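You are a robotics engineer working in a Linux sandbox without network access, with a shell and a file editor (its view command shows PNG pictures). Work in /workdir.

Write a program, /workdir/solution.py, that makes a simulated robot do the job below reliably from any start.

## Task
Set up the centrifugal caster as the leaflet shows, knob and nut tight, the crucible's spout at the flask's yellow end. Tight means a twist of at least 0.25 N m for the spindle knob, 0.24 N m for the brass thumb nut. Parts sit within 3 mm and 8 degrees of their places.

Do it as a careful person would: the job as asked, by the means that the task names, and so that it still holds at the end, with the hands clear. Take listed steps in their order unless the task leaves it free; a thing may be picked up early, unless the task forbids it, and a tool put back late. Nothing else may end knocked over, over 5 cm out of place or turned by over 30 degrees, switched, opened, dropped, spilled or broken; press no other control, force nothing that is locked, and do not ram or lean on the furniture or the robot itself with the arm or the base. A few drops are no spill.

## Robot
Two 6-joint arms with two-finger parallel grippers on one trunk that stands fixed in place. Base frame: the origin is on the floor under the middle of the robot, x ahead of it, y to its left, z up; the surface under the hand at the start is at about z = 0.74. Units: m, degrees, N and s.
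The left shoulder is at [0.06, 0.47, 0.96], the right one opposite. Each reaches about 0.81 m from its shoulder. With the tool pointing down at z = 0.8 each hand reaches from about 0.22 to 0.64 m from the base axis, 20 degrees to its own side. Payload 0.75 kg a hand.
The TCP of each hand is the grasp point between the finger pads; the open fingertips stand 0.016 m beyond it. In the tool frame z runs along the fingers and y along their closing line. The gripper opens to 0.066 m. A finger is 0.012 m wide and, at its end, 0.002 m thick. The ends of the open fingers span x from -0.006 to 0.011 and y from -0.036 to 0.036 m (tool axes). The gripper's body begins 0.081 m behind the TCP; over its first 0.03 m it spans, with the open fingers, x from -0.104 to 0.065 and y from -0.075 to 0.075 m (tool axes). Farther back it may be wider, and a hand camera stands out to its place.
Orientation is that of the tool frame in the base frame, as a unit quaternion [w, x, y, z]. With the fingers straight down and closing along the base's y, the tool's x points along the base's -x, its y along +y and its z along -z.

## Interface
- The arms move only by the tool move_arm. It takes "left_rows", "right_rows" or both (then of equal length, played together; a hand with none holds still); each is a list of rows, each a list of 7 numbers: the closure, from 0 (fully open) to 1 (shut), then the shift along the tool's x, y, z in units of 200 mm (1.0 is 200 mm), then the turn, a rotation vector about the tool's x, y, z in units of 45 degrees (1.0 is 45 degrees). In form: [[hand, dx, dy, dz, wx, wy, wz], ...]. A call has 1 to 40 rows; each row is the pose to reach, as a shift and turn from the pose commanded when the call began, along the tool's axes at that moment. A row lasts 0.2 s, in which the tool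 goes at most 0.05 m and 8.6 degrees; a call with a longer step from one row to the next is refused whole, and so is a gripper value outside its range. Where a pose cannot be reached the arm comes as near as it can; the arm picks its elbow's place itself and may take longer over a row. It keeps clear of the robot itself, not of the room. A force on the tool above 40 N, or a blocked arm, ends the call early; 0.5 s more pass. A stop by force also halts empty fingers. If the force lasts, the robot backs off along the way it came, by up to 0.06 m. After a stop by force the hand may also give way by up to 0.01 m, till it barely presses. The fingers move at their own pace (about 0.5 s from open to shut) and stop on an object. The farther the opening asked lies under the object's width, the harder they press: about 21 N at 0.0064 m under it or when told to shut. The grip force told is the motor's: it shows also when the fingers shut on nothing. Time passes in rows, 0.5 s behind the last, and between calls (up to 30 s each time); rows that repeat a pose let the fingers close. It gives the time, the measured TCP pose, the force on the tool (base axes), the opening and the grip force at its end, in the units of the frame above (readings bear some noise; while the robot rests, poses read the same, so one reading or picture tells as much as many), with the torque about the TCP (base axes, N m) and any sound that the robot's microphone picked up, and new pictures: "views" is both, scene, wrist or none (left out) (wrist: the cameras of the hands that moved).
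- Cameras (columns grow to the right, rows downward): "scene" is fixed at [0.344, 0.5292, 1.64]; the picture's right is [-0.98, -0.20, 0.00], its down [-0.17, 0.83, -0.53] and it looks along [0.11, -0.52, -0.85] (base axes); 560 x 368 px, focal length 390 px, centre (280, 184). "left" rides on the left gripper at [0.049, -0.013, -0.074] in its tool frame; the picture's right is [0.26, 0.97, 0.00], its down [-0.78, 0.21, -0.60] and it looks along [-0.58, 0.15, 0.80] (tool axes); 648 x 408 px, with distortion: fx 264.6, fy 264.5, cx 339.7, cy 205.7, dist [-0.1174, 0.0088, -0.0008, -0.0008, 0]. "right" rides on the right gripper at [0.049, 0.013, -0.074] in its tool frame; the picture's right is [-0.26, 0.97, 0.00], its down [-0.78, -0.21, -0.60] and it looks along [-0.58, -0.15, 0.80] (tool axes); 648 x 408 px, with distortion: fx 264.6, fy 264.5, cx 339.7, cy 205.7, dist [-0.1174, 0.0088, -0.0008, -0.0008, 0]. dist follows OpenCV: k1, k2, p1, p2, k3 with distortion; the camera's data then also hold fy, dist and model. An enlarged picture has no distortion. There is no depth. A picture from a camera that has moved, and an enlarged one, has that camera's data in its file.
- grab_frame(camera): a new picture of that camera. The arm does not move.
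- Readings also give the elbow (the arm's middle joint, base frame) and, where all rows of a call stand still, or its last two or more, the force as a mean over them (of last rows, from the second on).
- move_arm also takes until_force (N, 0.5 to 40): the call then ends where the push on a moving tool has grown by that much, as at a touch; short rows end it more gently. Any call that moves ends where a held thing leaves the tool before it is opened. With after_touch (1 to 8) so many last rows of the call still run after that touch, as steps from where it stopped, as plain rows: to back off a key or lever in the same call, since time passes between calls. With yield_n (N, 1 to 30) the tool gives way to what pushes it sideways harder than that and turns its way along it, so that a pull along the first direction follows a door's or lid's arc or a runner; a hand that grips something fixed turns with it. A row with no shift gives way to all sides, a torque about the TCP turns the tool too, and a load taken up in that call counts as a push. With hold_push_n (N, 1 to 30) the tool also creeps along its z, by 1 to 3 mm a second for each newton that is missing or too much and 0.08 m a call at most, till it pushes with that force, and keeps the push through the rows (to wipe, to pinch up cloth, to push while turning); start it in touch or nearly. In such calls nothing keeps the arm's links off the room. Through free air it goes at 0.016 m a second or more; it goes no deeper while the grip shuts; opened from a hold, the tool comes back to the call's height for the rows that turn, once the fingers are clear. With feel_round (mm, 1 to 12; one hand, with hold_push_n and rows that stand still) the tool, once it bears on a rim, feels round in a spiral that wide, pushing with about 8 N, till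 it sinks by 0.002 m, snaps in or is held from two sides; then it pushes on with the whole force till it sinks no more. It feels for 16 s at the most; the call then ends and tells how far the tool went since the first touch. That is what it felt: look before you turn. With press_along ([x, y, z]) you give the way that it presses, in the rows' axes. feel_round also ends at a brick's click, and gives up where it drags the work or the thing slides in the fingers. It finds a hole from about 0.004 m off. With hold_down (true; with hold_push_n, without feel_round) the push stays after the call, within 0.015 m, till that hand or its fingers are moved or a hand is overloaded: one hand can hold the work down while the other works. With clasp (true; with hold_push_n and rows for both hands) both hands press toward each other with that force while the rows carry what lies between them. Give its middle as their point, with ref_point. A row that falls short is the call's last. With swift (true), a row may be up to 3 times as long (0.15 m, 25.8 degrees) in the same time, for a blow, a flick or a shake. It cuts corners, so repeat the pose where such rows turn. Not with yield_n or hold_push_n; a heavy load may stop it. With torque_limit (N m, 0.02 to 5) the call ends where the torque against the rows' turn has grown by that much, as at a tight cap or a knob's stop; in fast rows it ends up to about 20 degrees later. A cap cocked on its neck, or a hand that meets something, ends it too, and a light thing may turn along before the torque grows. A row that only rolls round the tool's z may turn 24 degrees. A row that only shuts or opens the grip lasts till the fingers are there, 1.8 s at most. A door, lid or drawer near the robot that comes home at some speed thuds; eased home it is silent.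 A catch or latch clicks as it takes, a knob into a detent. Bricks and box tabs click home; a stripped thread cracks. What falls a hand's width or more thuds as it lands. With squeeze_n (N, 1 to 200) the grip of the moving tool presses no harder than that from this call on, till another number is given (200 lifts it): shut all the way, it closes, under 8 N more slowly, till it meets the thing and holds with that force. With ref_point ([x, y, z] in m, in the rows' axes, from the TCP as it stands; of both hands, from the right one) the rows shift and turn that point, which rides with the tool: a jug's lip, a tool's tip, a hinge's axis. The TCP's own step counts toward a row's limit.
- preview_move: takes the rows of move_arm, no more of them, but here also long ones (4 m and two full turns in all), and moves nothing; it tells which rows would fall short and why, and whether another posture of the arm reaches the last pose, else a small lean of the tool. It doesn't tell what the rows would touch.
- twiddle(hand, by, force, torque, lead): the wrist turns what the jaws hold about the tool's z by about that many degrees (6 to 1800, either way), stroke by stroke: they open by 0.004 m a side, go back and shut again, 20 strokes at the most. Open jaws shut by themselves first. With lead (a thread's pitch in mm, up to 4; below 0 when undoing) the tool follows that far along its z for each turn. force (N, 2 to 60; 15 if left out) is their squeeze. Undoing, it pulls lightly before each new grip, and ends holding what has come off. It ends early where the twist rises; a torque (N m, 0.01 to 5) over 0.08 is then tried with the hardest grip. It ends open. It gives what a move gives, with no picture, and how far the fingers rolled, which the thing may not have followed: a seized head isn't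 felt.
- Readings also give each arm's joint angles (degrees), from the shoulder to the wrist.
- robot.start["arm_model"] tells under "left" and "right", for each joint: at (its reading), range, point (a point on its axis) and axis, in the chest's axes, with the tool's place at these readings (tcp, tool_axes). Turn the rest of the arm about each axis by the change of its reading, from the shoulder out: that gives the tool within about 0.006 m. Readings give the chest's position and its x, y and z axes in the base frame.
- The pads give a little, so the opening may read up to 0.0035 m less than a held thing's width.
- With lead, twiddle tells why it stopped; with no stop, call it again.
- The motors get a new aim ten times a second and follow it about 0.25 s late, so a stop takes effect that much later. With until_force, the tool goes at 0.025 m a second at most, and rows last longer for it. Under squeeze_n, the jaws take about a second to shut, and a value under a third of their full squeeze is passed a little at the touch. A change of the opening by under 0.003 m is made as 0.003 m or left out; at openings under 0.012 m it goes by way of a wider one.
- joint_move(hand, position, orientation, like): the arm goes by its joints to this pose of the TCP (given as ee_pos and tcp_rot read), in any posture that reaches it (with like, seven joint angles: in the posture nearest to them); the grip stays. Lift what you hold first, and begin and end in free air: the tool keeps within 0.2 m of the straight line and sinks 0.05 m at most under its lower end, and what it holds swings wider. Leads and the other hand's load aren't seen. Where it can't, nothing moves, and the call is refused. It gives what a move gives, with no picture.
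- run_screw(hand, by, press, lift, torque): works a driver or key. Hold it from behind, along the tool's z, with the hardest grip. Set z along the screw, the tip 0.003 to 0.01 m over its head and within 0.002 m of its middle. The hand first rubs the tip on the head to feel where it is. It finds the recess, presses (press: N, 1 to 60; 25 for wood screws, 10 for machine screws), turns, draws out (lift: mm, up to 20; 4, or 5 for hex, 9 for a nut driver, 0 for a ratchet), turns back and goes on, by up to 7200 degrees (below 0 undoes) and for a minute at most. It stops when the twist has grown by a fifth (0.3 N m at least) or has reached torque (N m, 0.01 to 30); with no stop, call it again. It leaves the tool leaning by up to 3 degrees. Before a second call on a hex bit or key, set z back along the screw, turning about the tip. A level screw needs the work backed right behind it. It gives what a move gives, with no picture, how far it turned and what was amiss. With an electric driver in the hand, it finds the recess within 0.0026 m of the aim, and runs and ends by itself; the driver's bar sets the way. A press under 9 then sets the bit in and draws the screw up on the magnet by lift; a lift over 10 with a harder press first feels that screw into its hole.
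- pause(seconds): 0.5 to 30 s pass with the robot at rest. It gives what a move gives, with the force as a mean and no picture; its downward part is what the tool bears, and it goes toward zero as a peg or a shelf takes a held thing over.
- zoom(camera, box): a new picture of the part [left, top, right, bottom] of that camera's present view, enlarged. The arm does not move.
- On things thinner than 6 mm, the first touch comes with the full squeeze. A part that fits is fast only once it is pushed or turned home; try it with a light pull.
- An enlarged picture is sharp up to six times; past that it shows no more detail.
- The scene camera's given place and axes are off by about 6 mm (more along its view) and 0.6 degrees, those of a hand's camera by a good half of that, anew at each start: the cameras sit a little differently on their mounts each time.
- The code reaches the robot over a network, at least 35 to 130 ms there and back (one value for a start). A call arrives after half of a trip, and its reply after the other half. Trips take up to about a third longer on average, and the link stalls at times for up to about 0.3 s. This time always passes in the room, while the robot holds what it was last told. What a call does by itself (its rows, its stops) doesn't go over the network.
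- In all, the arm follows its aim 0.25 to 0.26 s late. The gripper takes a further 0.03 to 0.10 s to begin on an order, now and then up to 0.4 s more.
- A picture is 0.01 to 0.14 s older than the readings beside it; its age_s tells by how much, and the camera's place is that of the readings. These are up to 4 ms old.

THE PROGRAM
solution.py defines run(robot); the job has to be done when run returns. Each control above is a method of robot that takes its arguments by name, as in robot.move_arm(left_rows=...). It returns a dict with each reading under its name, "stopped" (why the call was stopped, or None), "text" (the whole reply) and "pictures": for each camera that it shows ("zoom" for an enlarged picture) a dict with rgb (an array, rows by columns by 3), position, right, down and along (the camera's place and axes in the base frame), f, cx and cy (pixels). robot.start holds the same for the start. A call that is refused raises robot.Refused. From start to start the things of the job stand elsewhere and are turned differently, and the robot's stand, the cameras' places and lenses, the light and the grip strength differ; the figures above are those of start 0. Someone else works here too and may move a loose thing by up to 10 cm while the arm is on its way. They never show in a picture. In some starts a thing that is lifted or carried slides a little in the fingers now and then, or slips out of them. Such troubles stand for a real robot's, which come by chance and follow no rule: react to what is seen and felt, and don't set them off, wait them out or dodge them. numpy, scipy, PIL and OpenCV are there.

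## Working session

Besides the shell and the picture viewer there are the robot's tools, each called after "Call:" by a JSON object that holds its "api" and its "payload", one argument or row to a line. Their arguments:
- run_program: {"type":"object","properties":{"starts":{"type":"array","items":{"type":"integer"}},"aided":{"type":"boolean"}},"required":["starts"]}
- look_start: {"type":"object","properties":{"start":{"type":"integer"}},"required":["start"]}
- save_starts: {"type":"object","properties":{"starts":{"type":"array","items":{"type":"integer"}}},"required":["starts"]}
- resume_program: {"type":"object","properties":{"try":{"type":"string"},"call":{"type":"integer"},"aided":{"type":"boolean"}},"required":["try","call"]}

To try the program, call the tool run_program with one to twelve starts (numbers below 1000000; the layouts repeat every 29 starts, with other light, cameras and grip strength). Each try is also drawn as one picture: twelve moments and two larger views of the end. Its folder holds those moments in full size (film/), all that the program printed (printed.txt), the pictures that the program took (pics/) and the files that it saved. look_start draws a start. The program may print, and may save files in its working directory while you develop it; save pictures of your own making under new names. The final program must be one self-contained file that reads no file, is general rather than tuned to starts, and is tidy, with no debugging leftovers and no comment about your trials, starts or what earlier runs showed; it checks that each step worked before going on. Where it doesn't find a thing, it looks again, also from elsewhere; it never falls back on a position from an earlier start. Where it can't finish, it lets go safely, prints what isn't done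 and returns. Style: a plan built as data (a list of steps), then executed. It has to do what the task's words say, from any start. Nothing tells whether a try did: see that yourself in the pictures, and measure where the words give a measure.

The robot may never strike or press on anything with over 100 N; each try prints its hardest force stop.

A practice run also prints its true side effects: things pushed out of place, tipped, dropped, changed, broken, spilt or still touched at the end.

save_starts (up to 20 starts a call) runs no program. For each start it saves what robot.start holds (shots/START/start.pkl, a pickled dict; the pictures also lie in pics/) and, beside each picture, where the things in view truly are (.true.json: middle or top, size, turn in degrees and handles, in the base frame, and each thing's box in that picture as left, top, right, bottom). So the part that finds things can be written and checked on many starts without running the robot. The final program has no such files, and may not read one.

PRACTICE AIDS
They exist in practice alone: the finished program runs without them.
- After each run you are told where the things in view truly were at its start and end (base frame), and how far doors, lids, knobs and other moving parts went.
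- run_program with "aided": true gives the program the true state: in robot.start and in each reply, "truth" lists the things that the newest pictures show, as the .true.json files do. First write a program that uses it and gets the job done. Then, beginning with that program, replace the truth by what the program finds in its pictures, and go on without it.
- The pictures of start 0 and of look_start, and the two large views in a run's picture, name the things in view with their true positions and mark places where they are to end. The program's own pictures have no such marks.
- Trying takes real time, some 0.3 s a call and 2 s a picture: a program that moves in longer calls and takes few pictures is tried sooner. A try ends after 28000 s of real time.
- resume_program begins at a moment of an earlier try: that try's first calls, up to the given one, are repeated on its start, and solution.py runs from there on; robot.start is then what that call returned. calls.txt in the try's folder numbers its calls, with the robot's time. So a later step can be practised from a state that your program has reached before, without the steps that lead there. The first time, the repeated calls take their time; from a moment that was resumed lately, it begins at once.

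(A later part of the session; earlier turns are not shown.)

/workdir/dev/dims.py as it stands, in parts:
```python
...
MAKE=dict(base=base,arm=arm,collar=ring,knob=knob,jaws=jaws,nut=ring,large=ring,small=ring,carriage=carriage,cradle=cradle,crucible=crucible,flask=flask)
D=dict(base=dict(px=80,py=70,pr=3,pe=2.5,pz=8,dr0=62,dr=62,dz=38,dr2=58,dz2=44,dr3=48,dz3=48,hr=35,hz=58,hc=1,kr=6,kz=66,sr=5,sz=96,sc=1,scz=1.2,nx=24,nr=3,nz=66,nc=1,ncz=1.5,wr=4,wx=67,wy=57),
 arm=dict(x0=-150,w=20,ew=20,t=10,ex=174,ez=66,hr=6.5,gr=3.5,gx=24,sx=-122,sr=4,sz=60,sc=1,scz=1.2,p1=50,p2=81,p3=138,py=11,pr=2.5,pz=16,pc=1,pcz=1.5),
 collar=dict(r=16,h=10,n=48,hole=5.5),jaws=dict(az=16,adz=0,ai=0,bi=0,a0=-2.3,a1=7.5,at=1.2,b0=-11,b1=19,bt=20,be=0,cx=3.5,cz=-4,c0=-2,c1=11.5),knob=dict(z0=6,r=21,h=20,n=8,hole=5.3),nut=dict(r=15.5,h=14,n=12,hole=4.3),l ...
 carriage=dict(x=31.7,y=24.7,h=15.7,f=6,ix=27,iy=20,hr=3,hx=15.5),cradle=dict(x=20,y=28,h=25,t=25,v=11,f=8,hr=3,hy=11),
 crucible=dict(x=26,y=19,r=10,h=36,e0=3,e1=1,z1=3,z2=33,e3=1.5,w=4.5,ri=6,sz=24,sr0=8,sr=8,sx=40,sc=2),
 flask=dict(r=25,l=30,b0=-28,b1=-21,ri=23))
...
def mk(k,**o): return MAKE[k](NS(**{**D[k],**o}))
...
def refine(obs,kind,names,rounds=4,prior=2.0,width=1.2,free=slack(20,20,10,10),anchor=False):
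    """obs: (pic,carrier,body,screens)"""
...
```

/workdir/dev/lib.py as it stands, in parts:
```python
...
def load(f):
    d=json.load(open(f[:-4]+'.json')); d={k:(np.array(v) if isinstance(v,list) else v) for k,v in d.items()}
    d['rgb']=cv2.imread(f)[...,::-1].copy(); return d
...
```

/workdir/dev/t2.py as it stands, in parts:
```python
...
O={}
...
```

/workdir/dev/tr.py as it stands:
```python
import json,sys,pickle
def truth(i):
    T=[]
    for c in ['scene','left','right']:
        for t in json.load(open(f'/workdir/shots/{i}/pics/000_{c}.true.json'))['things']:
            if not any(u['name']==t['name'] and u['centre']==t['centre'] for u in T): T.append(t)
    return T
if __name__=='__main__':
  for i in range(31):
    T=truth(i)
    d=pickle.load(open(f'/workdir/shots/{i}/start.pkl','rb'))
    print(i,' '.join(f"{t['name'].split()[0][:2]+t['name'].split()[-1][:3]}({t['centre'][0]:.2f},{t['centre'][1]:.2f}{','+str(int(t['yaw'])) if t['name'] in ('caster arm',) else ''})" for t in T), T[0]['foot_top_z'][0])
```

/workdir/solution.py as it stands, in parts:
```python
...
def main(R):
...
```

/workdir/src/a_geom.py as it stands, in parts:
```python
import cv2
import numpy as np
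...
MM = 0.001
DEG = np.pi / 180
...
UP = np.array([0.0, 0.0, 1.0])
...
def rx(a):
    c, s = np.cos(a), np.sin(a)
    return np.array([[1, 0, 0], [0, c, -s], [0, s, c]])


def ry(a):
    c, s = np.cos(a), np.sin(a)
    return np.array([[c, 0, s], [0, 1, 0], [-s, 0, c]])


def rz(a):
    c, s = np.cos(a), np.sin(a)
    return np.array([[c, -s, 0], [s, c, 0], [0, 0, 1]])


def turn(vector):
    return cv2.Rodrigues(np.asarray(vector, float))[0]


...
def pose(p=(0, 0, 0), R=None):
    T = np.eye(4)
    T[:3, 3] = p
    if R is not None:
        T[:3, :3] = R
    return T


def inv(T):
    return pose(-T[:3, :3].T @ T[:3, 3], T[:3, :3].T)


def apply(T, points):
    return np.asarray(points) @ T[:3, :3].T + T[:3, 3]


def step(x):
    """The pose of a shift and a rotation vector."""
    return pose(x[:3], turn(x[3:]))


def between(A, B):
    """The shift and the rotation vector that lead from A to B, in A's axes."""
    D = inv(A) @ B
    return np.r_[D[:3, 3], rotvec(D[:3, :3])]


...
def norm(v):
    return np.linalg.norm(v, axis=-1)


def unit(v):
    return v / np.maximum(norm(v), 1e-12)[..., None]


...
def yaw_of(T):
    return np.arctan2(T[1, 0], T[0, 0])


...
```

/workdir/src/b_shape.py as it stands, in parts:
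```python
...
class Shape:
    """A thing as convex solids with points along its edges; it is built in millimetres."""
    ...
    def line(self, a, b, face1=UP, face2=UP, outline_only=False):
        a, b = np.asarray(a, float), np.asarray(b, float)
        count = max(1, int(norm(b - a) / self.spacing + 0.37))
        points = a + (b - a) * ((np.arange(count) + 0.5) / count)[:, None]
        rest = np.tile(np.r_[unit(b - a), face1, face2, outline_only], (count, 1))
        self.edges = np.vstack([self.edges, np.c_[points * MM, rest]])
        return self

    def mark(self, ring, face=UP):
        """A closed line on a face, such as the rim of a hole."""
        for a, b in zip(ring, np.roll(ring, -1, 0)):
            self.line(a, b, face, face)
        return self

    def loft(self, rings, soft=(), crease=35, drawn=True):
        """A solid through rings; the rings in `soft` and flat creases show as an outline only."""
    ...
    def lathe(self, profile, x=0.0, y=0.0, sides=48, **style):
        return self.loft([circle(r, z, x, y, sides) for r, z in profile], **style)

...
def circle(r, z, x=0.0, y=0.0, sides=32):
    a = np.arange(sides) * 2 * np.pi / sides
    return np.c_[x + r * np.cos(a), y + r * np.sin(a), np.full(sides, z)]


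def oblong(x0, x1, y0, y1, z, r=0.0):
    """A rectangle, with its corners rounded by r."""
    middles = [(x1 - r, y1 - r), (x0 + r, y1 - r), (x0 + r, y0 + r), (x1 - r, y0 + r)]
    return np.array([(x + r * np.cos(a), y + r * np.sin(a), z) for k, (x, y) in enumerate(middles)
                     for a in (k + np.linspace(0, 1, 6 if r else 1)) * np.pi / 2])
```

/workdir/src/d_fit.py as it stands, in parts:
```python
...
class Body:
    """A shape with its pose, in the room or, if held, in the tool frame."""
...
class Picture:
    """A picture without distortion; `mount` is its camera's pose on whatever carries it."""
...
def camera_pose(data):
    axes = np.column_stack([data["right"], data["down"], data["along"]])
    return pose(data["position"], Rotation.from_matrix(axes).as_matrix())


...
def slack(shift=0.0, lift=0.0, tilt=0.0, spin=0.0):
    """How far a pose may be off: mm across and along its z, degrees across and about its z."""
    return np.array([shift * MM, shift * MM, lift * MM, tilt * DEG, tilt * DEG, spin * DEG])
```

View /workdir/dev/a.png

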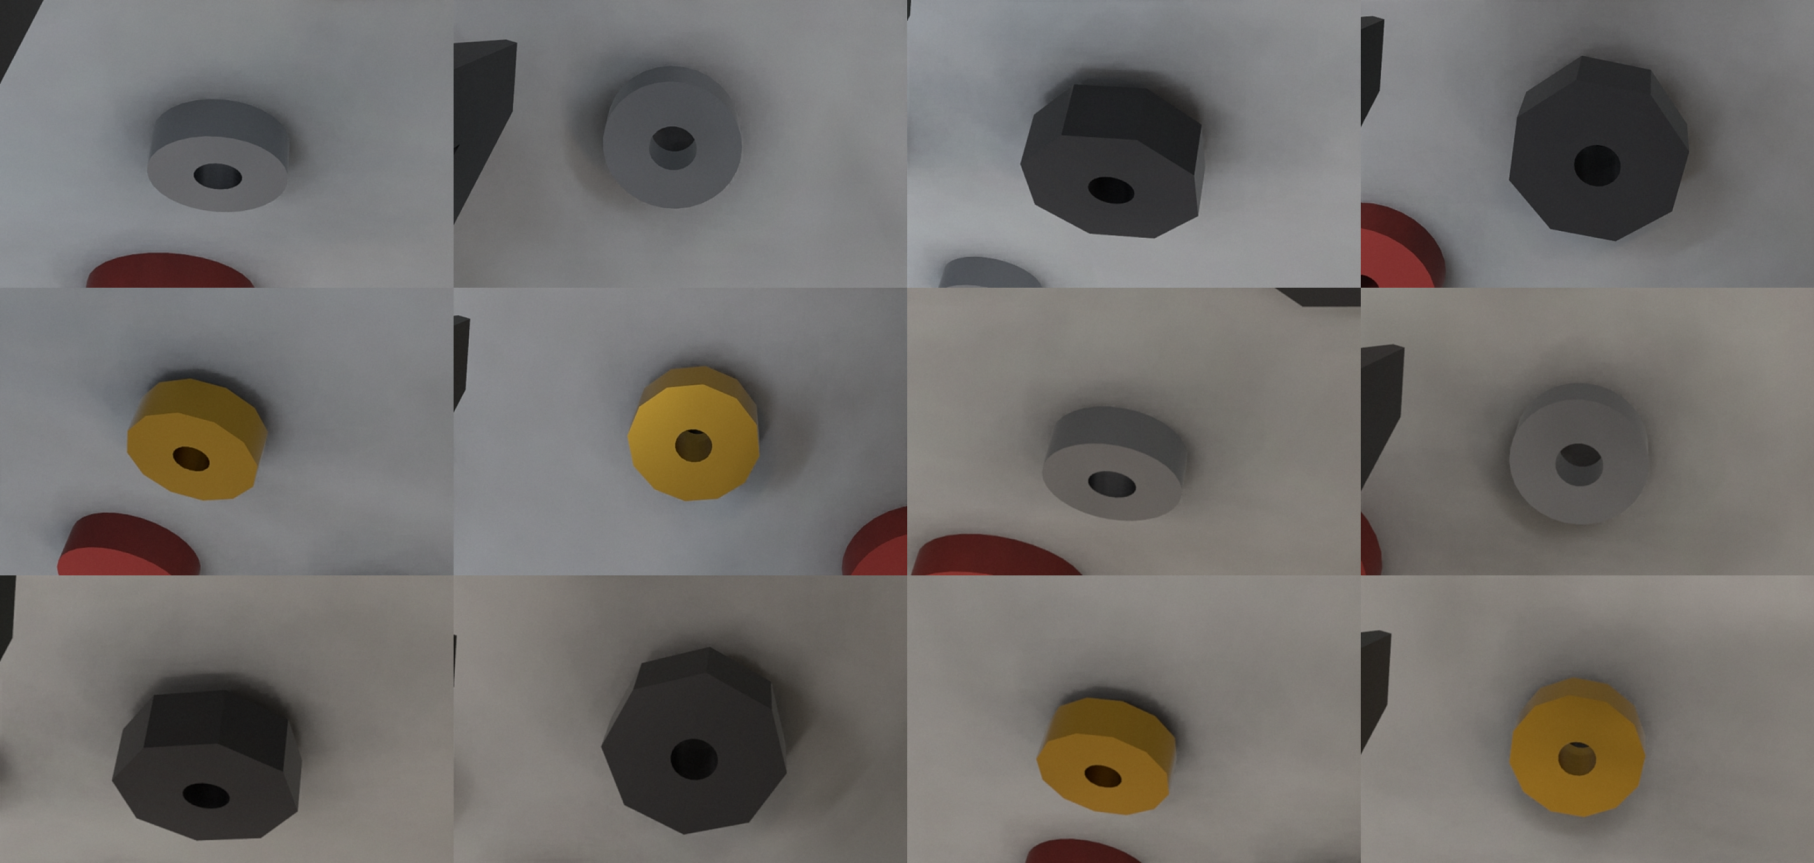

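```bash
cd /workdir/dev; python3 - <<'E'
import dims
from dims import *
dims.MAKE['nut']=lambda d: Shape().lathe([(d.r,d.z0),(d.r,d.h)],sides=12).mark(circle(d.hole,d.h)).lathe([(8,0),(8,d.z0)],drawn=False)
D['nut']=dict(r=15.5,z0=4,h=14,hole=4.3); SHAPES['nut']=mk('nut')
from t2 import O
refine(O['nut'],'nut',['z0','hole'],8,prior=0.7)
for o in O['nut']+O['knob']: print(o[2].T[:3,3],yaw_of(o[2].T)/DEG)
E
grep -h -A3 '"leaflet"' ../shots/*/pics/*.true.json | head -5; python3 - <<'E'
import sys,pickle; sys.path.insert(0,'/workdir/dev')
from tr import truth
B=pickle.load(open('/workdir/dev/bases.pkl','rb'))
for i in range(40):
    b=B[i%29][:3,3]
    for t in truth(i):
        if t['name'] in ('leaflet','pattern block','wax tree') or (t['centre'][1]<0.45 and 'ring' not in t['name'] and t['name'] not in ('caster arm','spindle collar','large counterweight','small counterweight','crucible carriage','crucible','flask cradle','plaster flask','spindle knob','brass thumb nut','flask rest')):
            print(i,t['name'],round(t['centre'][0]-b[0],3),round(t['centre'][1]-b[1],3),t['size'],t['yaw'])
E
```

```text
009_start0 left [ 0.0676  0.2341  2.909   0.0014  0.0034 -0.0018] 0.9353448275862069
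009_start0 right [-0.991   3.8687 -3.8439 -0.0007 -0.0067 -0.0051] 0.9126637554585153
009_start29 left [-1.338  -0.5126 -1.4893 -0.0155  0.0002  0.0154] 0.8484848484848485
009_start29 right [-9.0109 -2.6261  3.7368  0.0044 -0.0056 -0.0069] 0.9364406779661016
nut z0=3.75(0.05) hole=4.28(0.02) sup [0.97 0.94 0.88 0.8 ]
[0.447  0.2815 0.7429] -137.92464500548087
[0.4499 0.2885 0.7369] -136.66139167010115
[0.447  0.2829 0.7485] -136.95823047502347
[0.4504 0.2862 0.7429] -136.74727634905778
[0.5157 0.3442 0.7439] 70.03674007349078
[0.5176 0.3503 0.7387] 70.58623391993848
[0.5157 0.345  0.7496] 70.19518946279393
[0.5187 0.3483 0.7426] 70.62524844166741
{"time_s": 0.0, "things": [{"name": "caster arm", "centre": [0.25, 0.011, 0.773], "size": [0.332, 0.04, 0.066], "yaw": 103.0, "tilt": 0, "foot_top_z": [0.74, 0.806], "box": [92, -60, 460, 32]}, {"name": "spindle collar", "centre": [0.44, 0.104, 0.745], "size": [0.032, 0.032, 0.01], "yaw": 113.0, "tilt": 0, "foot_top_z": [0.74, 0.75], "box": [296, 146, 321, 172]}, {"name": "large counterweight", "centre": [0.592, 0.243, 0.746], "size": [0.052, 0.052, 0.012], "yaw": 48.0, "tilt": 0, "foot_top_z": [0.74, 0.752], "box": [350, 246, 382, 273]}, {"name": "large counterweight", "centre": [0.369, 0.092, 0.746], "size": [0.052, 0.052, 0.012], "yaw": -158.0, "tilt": 0, "foot_top_z": [0.74, 0.752], "box": [290, 82, 334, 128]}, {"name": "small counterweight", "centre": [0.563, 0.142, 0.746], "size": [0.04, 0.04, 0.012], "yaw": 98.0, "tilt": 0, "foot_top_z": [0.74, 0.752], "box": [300, 223, 326, 246]}, {"name": "crucible carriage", "centre": [0.252, -0.225, 0.748], "size": [0.064, 0.05, 0.016], "yaw": -36.0, "tilt": 0, "foot_top_z": [0.74, 0.756], "box": [54, -38, 89, -9]}, {"name": "crucible", "centre": [0.289, -0.44, 0.758], "size": [0.066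, 0.038, 0.036], "yaw": -158.0, "tilt": 0, "foot_top_z": [0.74, 0.776]}, {"name": "flask cradle", "centre": [0.345, -0.248, 0.752], "size": [0.04, 0.056, 0.025], "yaw": -63.0, "tilt": 0, "foot_top_z": [0.74, 0.765], "box": [15, -19, 93, 66]}, {"name": "plaster flask", "centre": [0.533, -0.293, 0.771], "size": [0.05, 0.05, 0.06], "yaw": -109.0, "tilt": 90, "foot_top_z": [0.745, 0.797], "box": [15, 128, 53, 161]}, {"name": "spindle knob", "centre": [0.378, 0.246, 0.75], "size": [0.042, 0.042, 0.02], "yaw": -166.0, "tilt": 0, "foot_top_z": [0.74, 0.76], "box": [409, 132, 442, 167]}, {"name": "brass thumb nut", "centre": [0.287, 0.211, 0.747], "size": [0.031, 0.031, 0.014], "yaw": 93.0, "tilt": 0, "foot_top_z": [0.74, 0.754], "box": [417, 56, 447, 85]}, {"name": "flask rest", "centre": [0.533, -0.292, 0.746], "size": [0.072, 0.068, 0.012], "yaw": -109.0, "tilt": 0, "foot_top_z": [0.74, 0.752], "box": [23, 116, 71, 166]}, {"name": "pink wax ring", "centre": [0.35, -0.515, 0.765], "size": [0.01, 0.021, 0.04], "yaw": 0.0, "tilt": 0, "foot_top_z": [0.745, 0.785]}, {"name": "pink wax ring", "centre": [0.3, -0.515, 0.765], "size": [0.01, 0.021, 0.04], "yaw": 0.0, "tilt": 0, "foot_top_z": [0.745, 0.785]}, {"name": "leaflet", "centre": [0.743, -0.163, 0.873], "size": [0.42, 0.193, 0.265], "yaw": -83.0, "tilt": 0, "foot_top_z": [0.74, 1.005], "box": [70, 237, 256, 460]}, {"name": "pink wax ring", "centre": [0.4, -0.515, 0.765], "size": [0.01, 0.021, 0.04], "yaw": 0.0, "tilt": 0, "foot_top_z": [0.745, 0.785]}]}
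--
{"time_s": 0.0, "things": [{"name": "caster arm", "centre": [0.25, 0.011, 0.773], "size": [0.332, 0.04, 0.066], "yaw": 103.0, "tilt": 0, "foot_top_z": [0.74, 0.806], "box": [321, -82, 588, 62]}, {"name": "spindle collar", "centre": [0.44, 0.104, 0.745], "size": [0.032, 0.032, 0.01], "yaw": 113.0, "tilt": 0, "foot_top_z": [0.74, 0.75], "box": [538, 103, 567, 133]}, {"name": "large counterweight", "centre": [0.592, 0.243, 0.746], "size": [0.052, 0.052, 0.012], "yaw": 48.0, "tilt": 0, "foot_top_z": [0.74, 0.752]}, {"name": "large counterweight", "centre": [0.369, 0.092, 0.746], "size": [0.052, 0.052, 0.012], "yaw": -158.0, "tilt": 0, "foot_top_z": [0.74, 0.752], "box": [527, 35, 582, 92]}, {"name": "small counterweight", "centre": [0.563, 0.142, 0.746], "size": [0.04, 0.04, 0.012], "yaw": 98.0, "tilt": 0, "foot_top_z": [0.74, 0.752]}, {"name": "crucible carriage", "centre": [0.252, -0.225, 0.748], "size": [0.064, 0.05, 0.016], "yaw": -36.0, "tilt": 0, "foot_top_z": [0.74, 0.756], "box": [218, -44, 287, 47]}, {"name": "crucible", "centre": [0.289, -0.44, 0.758], "size": [0.066, 0.038, 0.036], "yaw": -158.0, "tilt": 0, "foot_top_z": [0.74, 0.776], "box": [82, 66, 146, 128]}, {"name": "flask cradle", "centre": [0.345, -0.248, 0.752], "size": [0.04, 0.056, 0.025], "yaw": -63.0, "tilt": 0, "foot_top_z": [0.74, 0.765], "box": [230, 62, 294, 128]}, {"name": "plaster flask", "centre": [0.533, -0.293, 0.771], "size": [0.05, 0.05, 0.06], "yaw": -109.0, "tilt": 90, "foot_top_z": [0.745, 0.797], "box": [262, 200, 295, 249]}, {"name": "spindle knob", "centre": [0.378, 0.246, 0.75], "size": [0.042, 0.042, 0.02], "yaw": -166.0, "tilt": 0, "foot_top_z": [0.74, 0.76], "box": [632, 44, 673, 93]}, {"name": "brass thumb nut", "centre": [0.287, 0.211, 0.747], "size": [0.031, 0.031, 0.014], "yaw":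 93.0, "tilt": 0, "foot_top_z": [0.74, 0.754], "box": [626, -21, 667, 16]}, {"name": "flask rest", "centre": [0.533, -0.292, 0.746], "size": [0.072, 0.068, 0.012], "yaw": -109.0, "tilt": 0, "foot_top_z": [0.74, 0.752], "box": [262, 193, 306, 233]}, {"name": "pink wax ring", "centre": [0.35, -0.515, 0.765], "size": [0.01, 0.021, 0.04], "yaw": 0.0, "tilt": 0, "foot_top_z": [0.745, 0.785], "box": [89, 145, 107, 159]}, {"name": "pink wax ring", "centre": [0.3, -0.515, 0.765], "size": [0.01, 0.021, 0.04], "yaw": 0.0, "tilt": 0, "foot_top_z": [0.745, 0.785], "box": [67, 115, 87, 129]}, {"name": "leaflet", "centre": [0.743, -0.163, 0.873], "size": [0.42, 0.193, 0.265], "yaw": -83.0, "tilt": 0, "foot_top_z": [0.74, 1.005], "box": [266, 229, 552, 436]}, {"name": "pink wax ring", "centre": [0.4, -0.515, 0.765], "size": [0.01, 0.021, 0.04], "yaw": 0.0, "tilt": 0, "foot_top_z": [0.745, 0.785], "box": [111, 172, 127, 186]}]}
--
{"time_s": 0.0, "things": [{"name": "caster arm", "centre": [0.25, 0.011, 0.773], "size": [0.332, 0.04, 0.066], "yaw": 103.0, "tilt": 0, "foot_top_z": [0.74, 0.806], "box": [172, 136, 232, 227]}, {"name": "spindle collar", "centre": [0.44, 0.104, 0.745], "size": [0.032, 0.032, 0.01], "yaw": 113.0, "tilt": 0, "foot_top_z": [0.74, 0.75], "box": [250, 146, 260, 155]}, {"name": "large counterweight", "centre": [0.592, 0.243, 0.746], "size": [0.052, 0.052, 0.012], "yaw": 48.0, "tilt": 0, "foot_top_z": [0.74, 0.752], "box": [279, 110, 294, 122]}, {"name": "large counterweight", "centre": [0.369, 0.092, 0.746], "size": [0.052, 0.052, 0.012], "yaw": -158.0, "tilt": 0, "foot_top_z": [0.74, 0.752], "box": [227, 151, 243, 165]}, {"name": "small counterweight", "centre": [0.563, 0.142, 0.746], "size": [0.04, 0.04, 0.012], "yaw": 98.0, "tilt": 0, "foot_top_z": [0.74, 0.752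], "box": [282, 130, 294, 141]}, {"name": "crucible carriage", "centre": [0.252, -0.225, 0.748], "size": [0.064, 0.05, 0.016], "yaw": -36.0, "tilt": 0, "foot_top_z": [0.74, 0.756], "box": [202, 236, 233, 261]}, {"name": "crucible", "centre": [0.289, -0.44, 0.758], "size": [0.066, 0.038, 0.036], "yaw": -158.0, "tilt": 0, "foot_top_z": [0.74, 0.776], "box": [239, 304, 268, 333]}, {"name": "flask cradle", "centre": [0.345, -0.248, 0.752], "size": [0.04, 0.056, 0.025], "yaw": -63.0, "tilt": 0, "foot_top_z": [0.74, 0.765], "box": [241, 232, 268, 258]}, {"name": "plaster flask", "centre": [0.533, -0.293, 0.771], "size": [0.05, 0.05, 0.06], "yaw": -109.0, "tilt": 90, "foot_top_z": [0.745, 0.797], "box": [317, 226, 343, 246]}, {"name": "spindle knob", "centre": [0.378, 0.246, 0.75], "size": [0.042, 0.042, 0.02], "yaw": -166.0, "tilt": 0, "foot_top_z": [0.74, 0.76]}, {"name": "brass thumb nut", "centre": [0.287, 0.211, 0.747], "size": [0.031, 0.031, 0.014], "yaw": 93.0, "tilt": 0, "foot_top_z": [0.74, 0.754], "box": [198, 134, 208, 143]}, {"name": "flask rest", "centre": [0.533, -0.292, 0.746], "size": [0.072, 0.068, 0.012], "yaw": -109.0, "tilt": 0, "foot_top_z": [0.74, 0.752], "box": [315, 229, 343, 255]}, {"name": "pink wax ring", "centre": [0.35, -0.515, 0.765], "size": [0.01, 0.021, 0.04], "yaw": 0.0, "tilt": 0, "foot_top_z": [0.745, 0.785], "box": [287, 338, 292, 349]}, {"name": "pink wax ring", "centre": [0.3, -0.515, 0.765], "size": [0.01, 0.021, 0.04], "yaw": 0.0, "tilt": 0, "foot_top_z": [0.745, 0.785], "box": [264, 346, 269, 357]}, {"name": "leaflet", "centre": [0.743, -0.163, 0.873], "size": [0.42, 0.193, 0.265], "yaw": -83.0, "tilt": 0, "foot_top_z": [0.74, 1.005], "box": [316, 71, 479, 257]}, {"name": "pink wax ring", "centre": [0.4, -0.515, 0.765], "size": [0.01, 0.021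, 0.04], "yaw": 0.0, "tilt": 0, "foot_top_z": [0.745, 0.785], "box": [309, 331, 315, 342]}]}
4 leaflet 0.195 0.03 [0.42, 0.193, 0.265] -94.0
22 leaflet 0.275 -0.125 [0.42, 0.193, 0.265] -83.0
33 leaflet 0.195 0.03 [0.42, 0.193, 0.265] -94.0
```

```bash
cd /workdir; cat > src/c_parts.py <<'E'
# ------------------------------------------------------------------ the caster's parts and the gripper

def add_pin(shape, x, y, r, z0, z1):
    return shape.lathe([(r, z0), (r, z1 - 1.3), (r - 1, z1)], x, y, 16)


def base_shape():
    s = Shape(3)
    s.loft([oblong(e - 80, 80 - e, e - 70, 70 - e, z, 3 - 0.9 * e) for e, z in
            ((2.5, 0), (0.75, 0.75), (0, 2.5), (0, 7.5), (0.75, 9.25), (2.5, 10))], soft=range(6))
    s.lathe([(62.3, 10), (61, 43), (59.6, 45.6), (48, 50)], soft=(1, 2, 3))
    s.spacing = 1.5
    s.lathe([(36.3, 50), (36.3, 61.2), (35.5, 62)], sides=32, soft=(0,))
    s.spacing = 1
    s.lathe([(5.8, 62), (5.8, 70.5), (5, 72)], sides=16, soft=(1, 2))
    for x, y, z in oblong(-67.8, 67.8, -57.8, 57.8, 10.3):
        s.mark(circle(4, z, x, y, 16))
    return add_pin(add_pin(s, 0, 0, 5, 70.5, 100), 24, 0, 3, 62, 71)


def arm_shape():
    s = Shape(3).box(-150, 182, -20, 20, 0, 12).box(177, 182, -20, 20, 12, 66)
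    s.spacing = 1
    s.mark(circle(6.2, 12)).mark(circle(3.5, 12, 24, 0, 24))
    for x, y in ((52, 0), (84, 0), (142, 11), (142, -11)):
        add_pin(s, x, y, 3, 12, 19)
    return add_pin(s, -120, 0, 4, 12, 64.5)


def disc_shape(r, top, hole, sides=48, boss=0):
    s = Shape().lathe([(r, boss), (r, top)], sides=sides).mark(circle(hole, top))
    return s.lathe([(r / 2, 0), (r / 2, boss)], drawn=False) if boss else s


def carriage_shape():
    s = Shape().box(-31.8, 31.8, -24.8, 24.8, 0.3, 15.8)
    s.solids = []
    s.box(-31.8, 31.8, -24.8, 24.8, 0, 8, drawn=False)
    for a in (-1, 1):
        s.box(*sorted((a * 27.5, a * 31.8)), -24.8, 24.8, 0, 15.8, drawn=False)
        s.box(-31.8, 31.8, *sorted((a * 20.5, a * 24.8)), 0, 15.8, drawn=False)
        s.mark(circle(3.6, 8.2, a * 16, 0, 20))
    return s.mark(oblong(-27.5, 27.5, -20.5, 20.5, 15.8)).mark(oblong(-27.2, 27.2, -20.2, 20.2, 8.2))


def cradle_shape():
    s = Shape().box(-20, 20, -9.6, 9.6, 0, 8, drawn=False)
    for a in (-1, 1):
        s.loft([[(x, a * y, z) for y, z in ((9.6, 0), (28, 0), (28, 24.3), (26, 24.3), (9.6, 8))]
                for x in (-20, 20)], crease=20)
        s.mark(circle(3.8, 8, 0, a * 11, 20))
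        s.line((a * 20, -9.6, 8), (a * 20, 9.6, 8), UP, (a, 0, 0))
        s.line((a * 20, -9.6, 0), (a * 20, 9.6, 0), -UP, (a, 0, 0))
    seam = np.isclose(abs(s.edges[:, 1]), 9.6 * MM) & (s.edges[:, 2] < 7.99 * MM)
    s.edges = s.edges[~seam]
    return s


def crucible_shape():
    s = Shape().loft([oblong(e - 26, 26 - e, e - 19, 19 - e, z, 10.7 - e / 2) for e, z in
                      ((2.2, 0), (0, 4.3), (0, 33), (2.1, 35.3))], soft=range(4))
    s.mark(oblong(-21.5, 21.5, -14.5, 14.5, 35.2, 6))
    return s.loft([circle(r, x, 0, 25, 24)[:, [2, 0, 1]] for r, x in ((8, 25), (8, 38), (6, 40))], soft=range(3))


def flask_shape():
    def ring(r, x):
        return circle(r, x, 0, 25, 48)[:, [2, 0, 1]]

    s = Shape().loft([ring(25, -29.8), ring(25, 29.8)])
    for x in (-27.7, -20.5):
        for a, b in zip(ring(25.1, x), np.roll(ring(25.1, x), -1, 0)):
            outward = unit((a + b) / 2 - (x, 0, 25))
            s.line(a, b, outward, outward)
    return s.mark(ring(23.5, -29.8), (-1, 0, 0)).mark(ring(23.5, 29.8), (1, 0, 0))


@lru_cache(None)
def jaws_shape(gap):
    s = Shape()
    for a in (-1, 1):
        def at(x, y, z):
            return x, a * (gap / 2 + y), z

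        s.loft([[at(x0, y0, z), at(x1, y0, z), at(x1, y1, z), at(x0, y1, z)] for x0, x1, y0, y1, z in
                ((-1.3, 8.7, 0, 1.4, 14.9), (-19, 17.9, 4.9, 23.7, -34))])
        for x in (-9.1, 8.4):
            s.line(at(2, 1.75, -2.4), at(x, 4.9, -34), (0, -a, 0), (0, -a, 0))
        s.loft([[at(x0, 5, z), at(x1, 5, z), at(x2, 10, z), at(x2, y, z), at(x0, y, z)] for x0, x1, x2, y, z in
                ((-19, 18, 19, 24, -34), (-22, 22, 28, 40, -46), (-26, 25, 33, 40, -66))], drawn=False)
    return s


def gripper_shape():
    s = Shape(10).box(-28, 28, -75, 75, -111, -68).box(-30, 30, -30, 30, -200, -111)
    return s.box(-120, -28, -25, 25, -135, -78).box(28, 65, -27, 27, -100, -72)


SHAPES = {
    "base": base_shape(), "arm": arm_shape(), "collar": disc_shape(16, 10, 5.5),
    "knob": disc_shape(21, 20, 5.3, 8, 6), "large weight": disc_shape(26, 12, 4.6),
    "small weight": disc_shape(20, 12, 4.6), "nut": disc_shape(15.5, 14, 4.3, 12, 4),
    "carriage": carriage_shape(), "cradle": cradle_shape(), "crucible": crucible_shape(),
    "flask": flask_shape(), "gripper": gripper_shape(),
}


E
sed -i 's/^import cv2$/from functools import lru_cache\n\nimport cv2/' src/a_geom.py
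cat > src/e_hand.py <<'E'
# ------------------------------------------------------------------ the robot's arms

UPPER_ARM, FOREARM, HAND, KINK = 0.3059, 0.3, 0.1997, 11.31 * DEG
JOINT_RANGE = np.array([[-170, -100, 24, -150, 12, -170], [170, 69, 170, 150, 122, 170]]) * DEG
FLANGE = np.array([[0, 0, 1.0], [0, 1, 0], [-1, 0, 0]])
DOWN = np.diag([-1.0, 1, -1])
WIDEST = 0.066


class Trouble(Exception):
    """Something did not go as planned."""


def chain(shoulder, q):
    """The tool's pose at these joint angles, and a point on each joint's axis with that axis."""
    R0 = rz(q[0])
    elbow = shoulder + R0 @ ry(q[1] + KINK) @ UP * UPPER_ARM
    R2 = R0 @ ry(q[1] + q[2] - np.pi / 2)
    wrist = elbow + R2[:, 0] * FOREARM
    R4 = R2 @ rx(q[3]) @ ry(q[4])
    T = pose(wrist + R4[:, 0] * HAND, R4 @ rx(q[5]) @ FLANGE)
    return T, [shoulder, shoulder, elbow, wrist, wrist, wrist], [UP, R0[:, 1], R0[:, 1], R2[:, 0], R4[:, 1], R4[:, 0]]


def jacobian(shoulder, q):
    """How the tool shifts and turns, in its own axes, with each joint."""
    T, points, axes = chain(shoulder, q)
    return np.c_[np.cross(axes, T[:3, 3] - points) @ T[:3, :3], axes @ T[:3, :3]].T


def wrist_of(T):
    return T[:3, 3] - HAND * T[:3, 2]


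def joints_for(shoulder, T):
    w = wrist_of(T) - shoulder
    d = np.clip(norm(w), 0.05, UPPER_ARM + FOREARM - 1e-4)
    waist = np.arctan2(w[1], w[0])
    lift = np.arctan2(norm(w[:2]), w[2]) - np.arccos((UPPER_ARM ** 2 + d * d - FOREARM ** 2) / (2 * UPPER_ARM * d))
    bend = np.pi - np.arccos((UPPER_ARM ** 2 + FOREARM ** 2 - d * d) / (2 * UPPER_ARM * FOREARM))
    M = (rz(waist) @ ry(lift + bend - np.pi / 2)).T @ T[:3, :3] @ FLANGE.T
    return np.array([waist, lift - KINK, bend + KINK, np.arctan2(M[1, 0], -M[2, 0]),
                     np.arccos(np.clip(M[0, 0], -1, 1)), np.arctan2(M[0, 1], M[0, 2])])


class Errors:
    """What the pictures have told about the readings: offsets of the six joints and a shift in the
    room, as a Gaussian process over the posture, the load and the time."""

    def __init__(self):
        self.states, self.slopes, self.values, self.noises = np.zeros((0, 8)), [], [], []
        self.weights = np.zeros((0, 9))
        self.count = 0

    @staticmethod
    def kernel(a, b):
        apart = a[:, None] - b
        near = np.exp(-0.5 * (norm(apart[..., :6])[..., None] / (20 * DEG)) ** 2)
        lately = 0.6 ** abs(apart[..., 7:])
        load = (a[:, None, 6:7] * b[:, 6:7]) * np.array([0, 1, 1, 0.5, 0.5, 0])
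        joints = 3 ** 2 + 1.2 ** 2 * np.exp(-0.5 * (apart[..., :6] / (35 * DEG)) ** 2) + 0.2 ** 2 * near + 4 * load
        shift = np.array([15, 15, 3]) ** 2 + 0.7 ** 2 * near + 0.5 ** 2 * lately
        return np.concatenate([(joints + 0.1 ** 2 * lately) * DEG ** 2, shift * MM ** 2], -1)

    def at(self, q, load):
        return (self.kernel(np.r_[q, load, self.count][None], self.states)[0] * self.weights).sum(0)

    def learn(self, q, load, slope, value, noise):
        self.count += 1
        self.states = np.vstack([self.states, np.r_[q, load, self.count]])[-60:]
        self.slopes, self.values, self.noises = (
            (old + [new])[-60:] for old, new in ((self.slopes, slope), (self.values, value), (self.noises, noise)))
        J, n = np.array(self.slopes), len(self.states)
        K = np.einsum("aik,abk,bjk->aibj", J, self.kernel(self.states, self.states), J, optimize=True)
        K[np.arange(n), :, np.arange(n)] += self.noises
        solved = np.linalg.solve(K.reshape(6 * n, 6 * n), np.ravel(self.values))
        self.weights = np.einsum("aik,ai->ak", J, solved.reshape(n, 6))


class Hand:
    """An arm with its gripper and camera. Poses given to it and taken from it are true ones."""

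    def __init__(self, robot, side):
        self.robot, self.side = robot, side
        self.sign = 1 if side == "left" else -1
        self.shoulder = np.array([0.06, 0.47 * self.sign, 0.96])
        self.flip = np.array([-self.sign, 1, 1, -self.sign, 1, -self.sign])
        self.errors, self.held, self.load, self.opening = Errors(), None, 0.0, WIDEST
        self.extra_lag = np.zeros((2, 6))
        self.read(robot.start)
        self.aim = self.read_pose(self.q)
        self.lens = robot.start["pictures"][side]
        self.told_mount = self.mount = inv(self.aim) @ camera_pose(self.lens)

    def read_pose(self, q):
        return chain(self.shoulder, q)[0]

    def true_pose(self, q):
        error = self.errors.at(q, self.load)
        return pose(error[6:]) @ self.read_pose(q + error[:6])

    def readings_for(self, T):
        q = joints_for(self.shoulder, T)
        for _ in range(3):
            error = self.errors.at(q, self.load)
            q = joints_for(self.shoulder, pose(-error[6:]) @ T) - error[:6]
        return q

    @property
    def T(self):
        return self.true_pose(self.q)

    def read(self, reply):
        self.reply = reply
        self.gap = reply[self.side + "_finger_gap"]
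        self.q = np.delete(reply[self.side + "_joint angles"], 2) * DEG * self.flip
        turned = Rotation.from_quat(np.roll(reply[self.side + "_tcp_rot"], -1)).as_matrix()
        self.sharpen(pose(reply[self.side + "_ee_pos"], turned), 0.04 * DEG)

    def sharpen(self, T, doubt):
        """Bring the joint readings into line with a reading of the tool's pose."""
        weights = 1 / slack(0.12, 0.12, 0.06, 0.06)
        J = jacobian(self.shoulder, self.q) * weights[:, None]
        miss = between(self.read_pose(self.q), T) * weights
        self.q = self.q + np.linalg.solve(J.T @ J + np.eye(6) / doubt ** 2, J.T @ miss)

    def learn(self, T, covariance):
        """Take in that a picture shows the tool at T."""
        error = self.errors.at(self.q, self.load)
        for _ in range(2):
            guess = pose(error[6:]) @ self.read_pose(self.q + error[:6])
            slope = np.c_[jacobian(self.shoulder, self.q + error[:6]), np.r_[guess[:3, :3].T, np.zeros((3, 3))]]
            miss = between(guess, T)
            value = miss + slope @ error
            spread = np.r_[[(2 * DEG) ** 2] * 6, [(5 * MM) ** 2] * 3][:, None] * slope.T
            error = error + spread @ np.linalg.solve(slope @ spread + covariance, miss)
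        self.errors.learn(self.q, self.load, slope, value, covariance)

    def lag(self, q, way):
        """How far the soft joints stay from their aim when they come from below (1) or above (-1)."""
        T, points, axes = chain(self.shoulder, q)
        sinks = -np.cross(axes, T[:3, 3] - points)[:, 2]
        out = norm((points[3] - self.shoulder)[:2])
        sag = sinks * (np.array([0, 0, 0.8, 2.2, 2.0, 0]) + self.load * np.array([0, 2.1, 3.5, 9, 9, 0]))
        sag[1] += 3.1 * out
        rub = np.array([0.15, 0.5 + 1.4 * out, 0.55, 0.35, 0.42, 0.3])
        both = np.array([sag - rub, sag + rub]) * DEG + self.extra_lag
        return (both[0] * (1 + way) + both[1] * (1 - way)) / 2

    def send(self, aims, openings=None, **options):
        """Play these aims of the motors, one a row."""
        openings = [self.opening] * len(aims) if openings is None else openings
        rows, last = [], self.aim
        for aim, opening in zip(aims, openings):
            x = between(last, aim)
            count = int(max(norm(x[:3]) / 0.049, norm(x[3:]) / (8.4 * DEG))) + 1
            rows += [(last @ step(x * k / count), opening) for k in range(1, count + 1)]
            last = aim
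        for first in range(0, len(rows), 40):
            part = rows[first:first + 40]
            options[self.side + "_rows"] = [
                np.r_[1 - opening / WIDEST, between(self.aim, aim) / slack(200, 200, 45, 45)].tolist()
                for aim, opening in part]
            self.read(self.robot.move_arm(**options))
            self.aim, self.opening = part[-1]
            if self.reply["stopped"]:
                self.aim = self.read_pose(self.q)
                break
        return self.reply["stopped"]

    def follow(self, path, dwell=2, free=True):
        """Go through these joint readings, leading each joint by its lag, and ease off at the end."""
        way, aims, start = np.zeros(6), [], self.q
        for last, q in zip([self.q] + path, path):
            way = np.where(abs(q - last) > 0.02 * DEG, np.sign(q - last), way)
            aims.append(q - self.lag(q, way))
        pushed = aims[-1]
        aims += [pushed] * dwell + [path[-1] - self.lag(path[-1], 0)]
        stopped = self.send([self.read_pose(aim) for aim in aims])
        self.trace = (start, path[-1], pushed, way, self.q, self.extra_lag.copy(), self.load)
        if stopped:
            raise Trouble(f"the {self.side} arm stopped: {stopped}")
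        if free:
            miss = np.clip(self.q - path[-1], -0.4 * DEG, 0.4 * DEG)
            self.extra_lag += 0.7 * miss * np.array([way > 0, way < 0])

    def grip(self, opening):
        self.send([self.aim], [opening])

    def jaws(self):
        body = Body("gripper", np.eye(4), held=True)
        body.shape = jaws_shape(round(self.gap / MM, 1))
        return body

    def picture(self, points=None, margin=0.0):
        """A picture of the whole view, or enlarged so that it holds these points of the tool frame."""
        if points is None:
            data = self.robot.grab_frame(camera=self.side)["pictures"][self.side]
        else:
            X = apply(inv(self.mount), points)
            X = np.concatenate([X + (a, b, 0) for a in (-margin, margin) for b in (-margin, margin)])
            flat = np.clip(X[:, :2] / np.maximum(X[:, 2:], 0.01), (-1.5, -1), (1.5, 1))
            r2, (k1, k2) = (flat ** 2).sum(1, keepdims=True), self.lens["dist"][:2]
            uv = flat * (1 + k1 * r2 + k2 * r2 ** 2) * self.lens["f"] + (self.lens["cx"], self.lens["cy"])
            whole = np.array(self.lens["rgb"].shape[1::-1])
            size = whole * np.clip((np.ptp(uv, axis=0) / whole).max(), 1 / 6, 0.9)
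            corner = np.clip((uv.min(0) + uv.max(0) - size) / 2, 0, whole - size)
            box = np.r_[corner, corner + size].astype(int).tolist()
            data = self.robot.zoom(camera=self.side, box=box)["pictures"]["zoom"]
        self.sharpen(camera_pose(data) @ inv(self.told_mount), 0.1 * DEG)
        return Picture(data, self.mount)


E
cat > dev/rec.py <<'E'

import pickle, sys, time, traceback
np.set_printoptions(precision=4,suppress=True,linewidth=170)
class Rec:
    def __init__(s,robot):
        s.robot=robot; s.log=[('start',{},s.strip(robot.start))]; s.start=robot.start; s.Refused=robot.Refused; s.out=sys.stdout; sys.stdout=open('log.txt','w',buffering=1); s.truth={}; s.time=0; s.note(robot.start)
    def strip(s,r):
        r=dict(r); r['pictures']={c:{k:v for k,v in p.items() if k!='rgb'} for c,p in r.get('pictures',{}).items()}; return r
    def note(s,r):
        s.time=r.get('time',s.time); s.last=r
    def __getattr__(s,n):
        def f(**k):
            r=getattr(s.robot,n)(**k); s.log.append((n,dict(k),s.strip(r))); s.note(r); return r
        return f
    def tag(s,**k): s.log[-1][2].update(k)
    def save(s): pickle.dump(s.log,open('log.pkl','wb'))
def run(robot):
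    global R
    R=Rec(robot)
    try: main(R)
    except Exception: traceback.print_exc(file=sys.stdout); traceback.print_exc(limit=-2,file=R.out)
    finally: R.save()
E
cat > dev/mk.sh <<'E'
#!/bin/bash
cd /workdir
if [ -z "$1" ]; then cat src/*.py > solution.py; else cat src/*.py dev/rec.py "$@" > solution.py; fi
python3 -c "exec(open('solution.py').read())"
E
chmod +x dev/mk.sh
python3 - <<'E'
import pickle
d=pickle.load(open('/workdir/shots/3/start.pkl','rb'))
print([k for k in d]); 
for j in d['arm_model']['left']['joints'] if 'joints' in d['arm_model']['left'] else d['arm_model']['left'].items(): print(j)
for i in range(0,30,3):
    d=pickle.load(open(f'/workdir/shots/{i}/start.pkl','rb')); print(d['left_ee_pos'],d['right_ee_pos'],d['left_tcp_rot'],d['left_joint angles'])
E
```

```text
['stopped', 'text', 'time', 'left_ee_pos', 'left_tcp_rot', 'left_wrist_force', 'left_ft_torque', 'left_finger_gap', 'left_gripper_force', 'left_joint angles', 'left_elbow', 'right_ee_pos', 'right_tcp_rot', 'right_wrist_force', 'right_ft_torque', 'right_finger_gap', 'right_gripper_force', 'right_joint angles', 'right_elbow', 'chest position', 'chest axes', 'pictures', 'arm_model']
('at', [50.49, 8.78, 0.01, 81.56, -0.01, 90.34, 50.44])
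('range', [[-175.0, 175.0], [-104.0, 70.0], [0.0, 0.0], [2.0, 178.0], [-175.0, 175.0], [-105.0, 126.0], [-175.0, 175.0]])
('point', [[0.06, 0.47, -0.0481], [0.06, 0.47, 0.0], [0.06, 0.47, 0.0], [0.1266, 0.3893, 0.2874], [0.2538, 0.235, 0.2862], [0.3174, 0.1578, 0.2856], [0.3166, 0.1588, 0.1809]])
('axis', [[0.0, 0.0, -1.0], [0.7715, 0.6362, 0.0], [0.0, 0.0, 0.0], [0.7715, 0.6362, 0.0], [-0.6362, 0.7715, 0.0058], [0.7715, 0.6362, 0.0001], [0.0074, -0.0091, 0.9999]])
('slides', [False, False, False, False, False, False, False])
('tcp', [0.316, 0.1596, 0.0859])
('tool_axes', [[-1.0, 0.0001, 0.0066], [0.0002, 1.0, 0.0091], [-0.0066, 0.0091, -0.9999]])
[0.3755, 0.1849, 1.0185] [0.2775, -0.0836, 1.0672] [-0.004, 0.001, 1.0, 0.004] [42.1, 13.5, 0.0, 80.2, 0.0, 87.0, 42.0]
[0.316, 0.1595, 1.0459] [0.3402, -0.0966, 0.9935] [-0.004, 0.0, 1.0, 0.004] [50.5, 8.8, 0.0, 81.6, 0.0, 90.3, 50.4]
[0.3748, 0.2978, 1.0316] [0.3361, -0.1114, 1.0141] [-0.004, 0.0, 1.0, 0.003] [28.7, 0.5, 0.0, 94.9, 0.0, 85.3, 28.6]
[0.3256, 0.1376, 0.9942] [0.3247, -0.1406, 0.9942] [-0.004, 0.001, 1.0, 0.005] [51.3, 14.2, 0.0, 84.0, 0.1, 82.7, 51.2]
[0.3541, 0.223, 1.0435] [0.3496, -0.0515, 0.9934] [-0.004, 0.001, 1.0, 0.005] [40.0, 5.2, 0.0, 86.7, 0.0, 88.8, 40.0]
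[0.3396, 0.1011, 1.0248] [0.3245, -0.1408, 0.9946] [-0.003, 0.001, 1.0, 0.004] [52.8, 21.5, 0.0, 67.1, 0.1, 92.1, 52.7]
[0.2656, 0.1161, 1.0935] [0.3709, -0.1932, 1.0229] [-0.003, 0.001, 1.0, 0.004] [59.8, 11.0, 0.0, 69.3, 0.1, 100.3, 59.7]
[0.3603, 0.6754, 1.0376] [0.3443, -0.2378, 1.0584] [-0.015, 0.0, 1.0, -0.01] [-34.4, 2.3, 0.0, 91.5, -0.1, 88.2, -34.4]
[0.2894, 0.0259, 1.0521] [0.3517, -0.3332, 1.1197] [-0.003, 0.0, 1.0, 0.006] [62.7, 32.4, 0.0, 44.0, 0.0, 104.4, 62.6]
[0.3701, 0.1951, 1.0276] [0.2815, -0.0695, 1.0765] [-0.004, 0.001, 1.0, 0.003] [41.5, 11.3, 0.0, 81.6, 0.1, 87.7, 41.4]
```

```bash
cd /workdir; cat > dev/e5.py <<'E'
def tool(p,heading=0.0,lean=0.0): return pose(p,rz(heading)@ry(-lean)@DOWN)
def jm(h,T):
    q=joints_for(h.shoulder,T)
    h.read(R.joint_move(hand=h.side,position=T[:3,3].tolist(),orientation=np.roll(Rotation.from_matrix(T[:3,:3]).as_quat(),1).tolist(),like=np.insert(q*h.flip/DEG,2,0).tolist())); h.aim=T
TR=[]
def go(h,T,tag='',dwell=2):
    q=h.readings_for(T); x=between(h.T,T); n=int(max(norm(x[:3])/0.035,norm(x[3:])/(6.5*DEG)))+1
    assert (q>JOINT_RANGE[0]).all() and (q<JOINT_RANGE[1]).all(),q/DEG
    h.follow([h.q+(q-h.q)*k/n for k in range(1,n+1)],dwell); TR.append((tag,h.side)+h.trace)
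def main(R):
    H=[Hand(R,'left'),Hand(R,'right')]; rng=np.random.default_rng(1)
    for h in H: jm(h,tool([0.27,0.42*h.sign,1.06]))
    for h in H:
        done=set()
        for k,(x,y) in enumerate(((0.28,0.32),(0.28,0.10),(0.45,0.12),(0.46,0.32))):
            go(h,tool([x,y*h.sign,1.04]),'big')
            if k==0:
                for g in (0.066,0.03,0.006):
                    if g<0.06: h.grip(g)
                    h.picture([[0,0.036,0.015],[0,-0.036,0.015],[0,0.036,-0.02],[0,-0.036,-0.02]],0.005); R.tag(tag='jaws')
            p=h.picture(); R.tag(tag='wide')
            for t in list(R.last['truth']):
                c=np.array(t['centre']); X=apply(inv(h.T@h.mount),c); key=(t['name'],tuple(t['centre']))
                if 'ring' in t['name'] or 'leaf' in t['name'] or 'rest' in t['name'] or key in done or abs(c[1]-y*h.sign)>0.17 or (c[0]>0.5)!=(x>0.4): continue
                done.add(key); h.picture([apply(inv(h.T),c)],0.03+max(t['size'])/2); R.tag(tag=t)
        T0=tool([0.53,0.03*h.sign,0.92],-h.sign*43*DEG,25*DEG); go(h,T0,'big'); h.picture(); R.tag(tag='wide')
        for i in range(6):
            T=pose(rng.normal(size=3)*0.002)@T0@pose(R=turn(rng.normal(size=3)*0.5*DEG))
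            for j in range(3):
                go(h,T,f'small{j}',1 if i%2 else 2); print(h.side,i,j,(h.T[:3,3]-T[:3,3])/MM,(h.q-h.trace[1])/DEG)
        h.read(R.pause(seconds=5)); print('later',(h.T[:3,3]-T[:3,3])/MM,(h.q-h.trace[1])/DEG)
        go(h,tool([0.27,0.42*h.sign,1.06]),'big')
    pickle.dump(TR,open('tr.pkl','wb'))
E
dev/mk.sh dev/e5.py; python3 - <<'E'
exec(open('/workdir/solution.py').read())
S=np.array([0.06,0.47,0.96])
for p in ([0.27,0.42,1.06],[0.28,0.32,1.04],[0.28,0.1,1.04],[0.45,0.12,1.04],[0.46,0.32,1.04]): print(joints_for(S,tool(p))/DEG)
print(joints_for(S,tool([0.53,0.03,0.92],-43*DEG,25*DEG))/DEG)
class F: start=pickle.load(open('/workdir/shots/3/start.pkl','rb'))
for s in ('left','right'):
    h=Hand(F,s); print(h.T,h.q/DEG,h.mount[:3,3], h.lag(h.q,1)/DEG,h.lag(h.q,-1)/DEG)
    T=h.T@step(np.array([0.01,0.005,-0.004,0.03,-0.04,0.02])); h.learn(T,np.diag(slack(.2,.2,.2,.2)**2)); print(between(T,h.T)/slack(1,1,1,1),(h.readings_for(T)-h.q)/DEG)
E
```

```text
[-13.3925 -27.2633 116.1973   0.      91.066  -13.3925]
[-34.2869 -17.4525 112.1261   0.      85.3264 -34.2869]
[-59.2645  13.9385  75.484    0.      90.5775 -59.2645]
[-41.9059  39.3345  34.0628   0.     106.6026 -41.9059]
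[-20.556   13.2619  76.4512   0.      90.2869 -20.556 ]
[-43.1287  46.9282  46.9006   0.0621  61.1713  -0.1466]
[[-1.      0.001  -0.0078  0.3161]
 [ 0.001   1.      0.0088  0.1594]
 [ 0.0078  0.0088 -0.9999  1.0459]
 [ 0.      0.      0.      1.    ]] [-50.4828   8.7408  81.6052  -0.0219  90.3272 -50.4254] [ 0.0492 -0.0133 -0.0746] [-0.15    0.1883 -0.3119 -0.3498 -0.4247 -0.3   ] [0.15   2.3219 0.7881 0.3502 0.4153 0.3   ]
[ 0.0106  0.0281  0.0655 -0.0112  0.0138 -0.0012] [-0.0032 -0.0069 -0.0031  0.0035 -0.0075 -0.0021]
[[-1.     -0.0009 -0.0064  0.3403]
 [-0.0008  0.9999 -0.0119 -0.0964]
 [ 0.0064 -0.0118 -0.9999  0.9935]
 [ 0.      0.      0.      1.    ]] [53.1657 22.5445 71.4501 -0.114  86.7686 53.1225] [ 0.0481  0.0122 -0.074 ] [-0.15    0.2985 -0.3127 -0.3491 -0.4253 -0.3   ] [0.15   2.6136 0.7873 0.3509 0.4147 0.3   ]
[ 0.023  -0.0328  0.0007 -0.012   0.0148 -0.0098] [ 0.008   0.0098 -0.0147 -0.0189  0.0069  0.0185]
```

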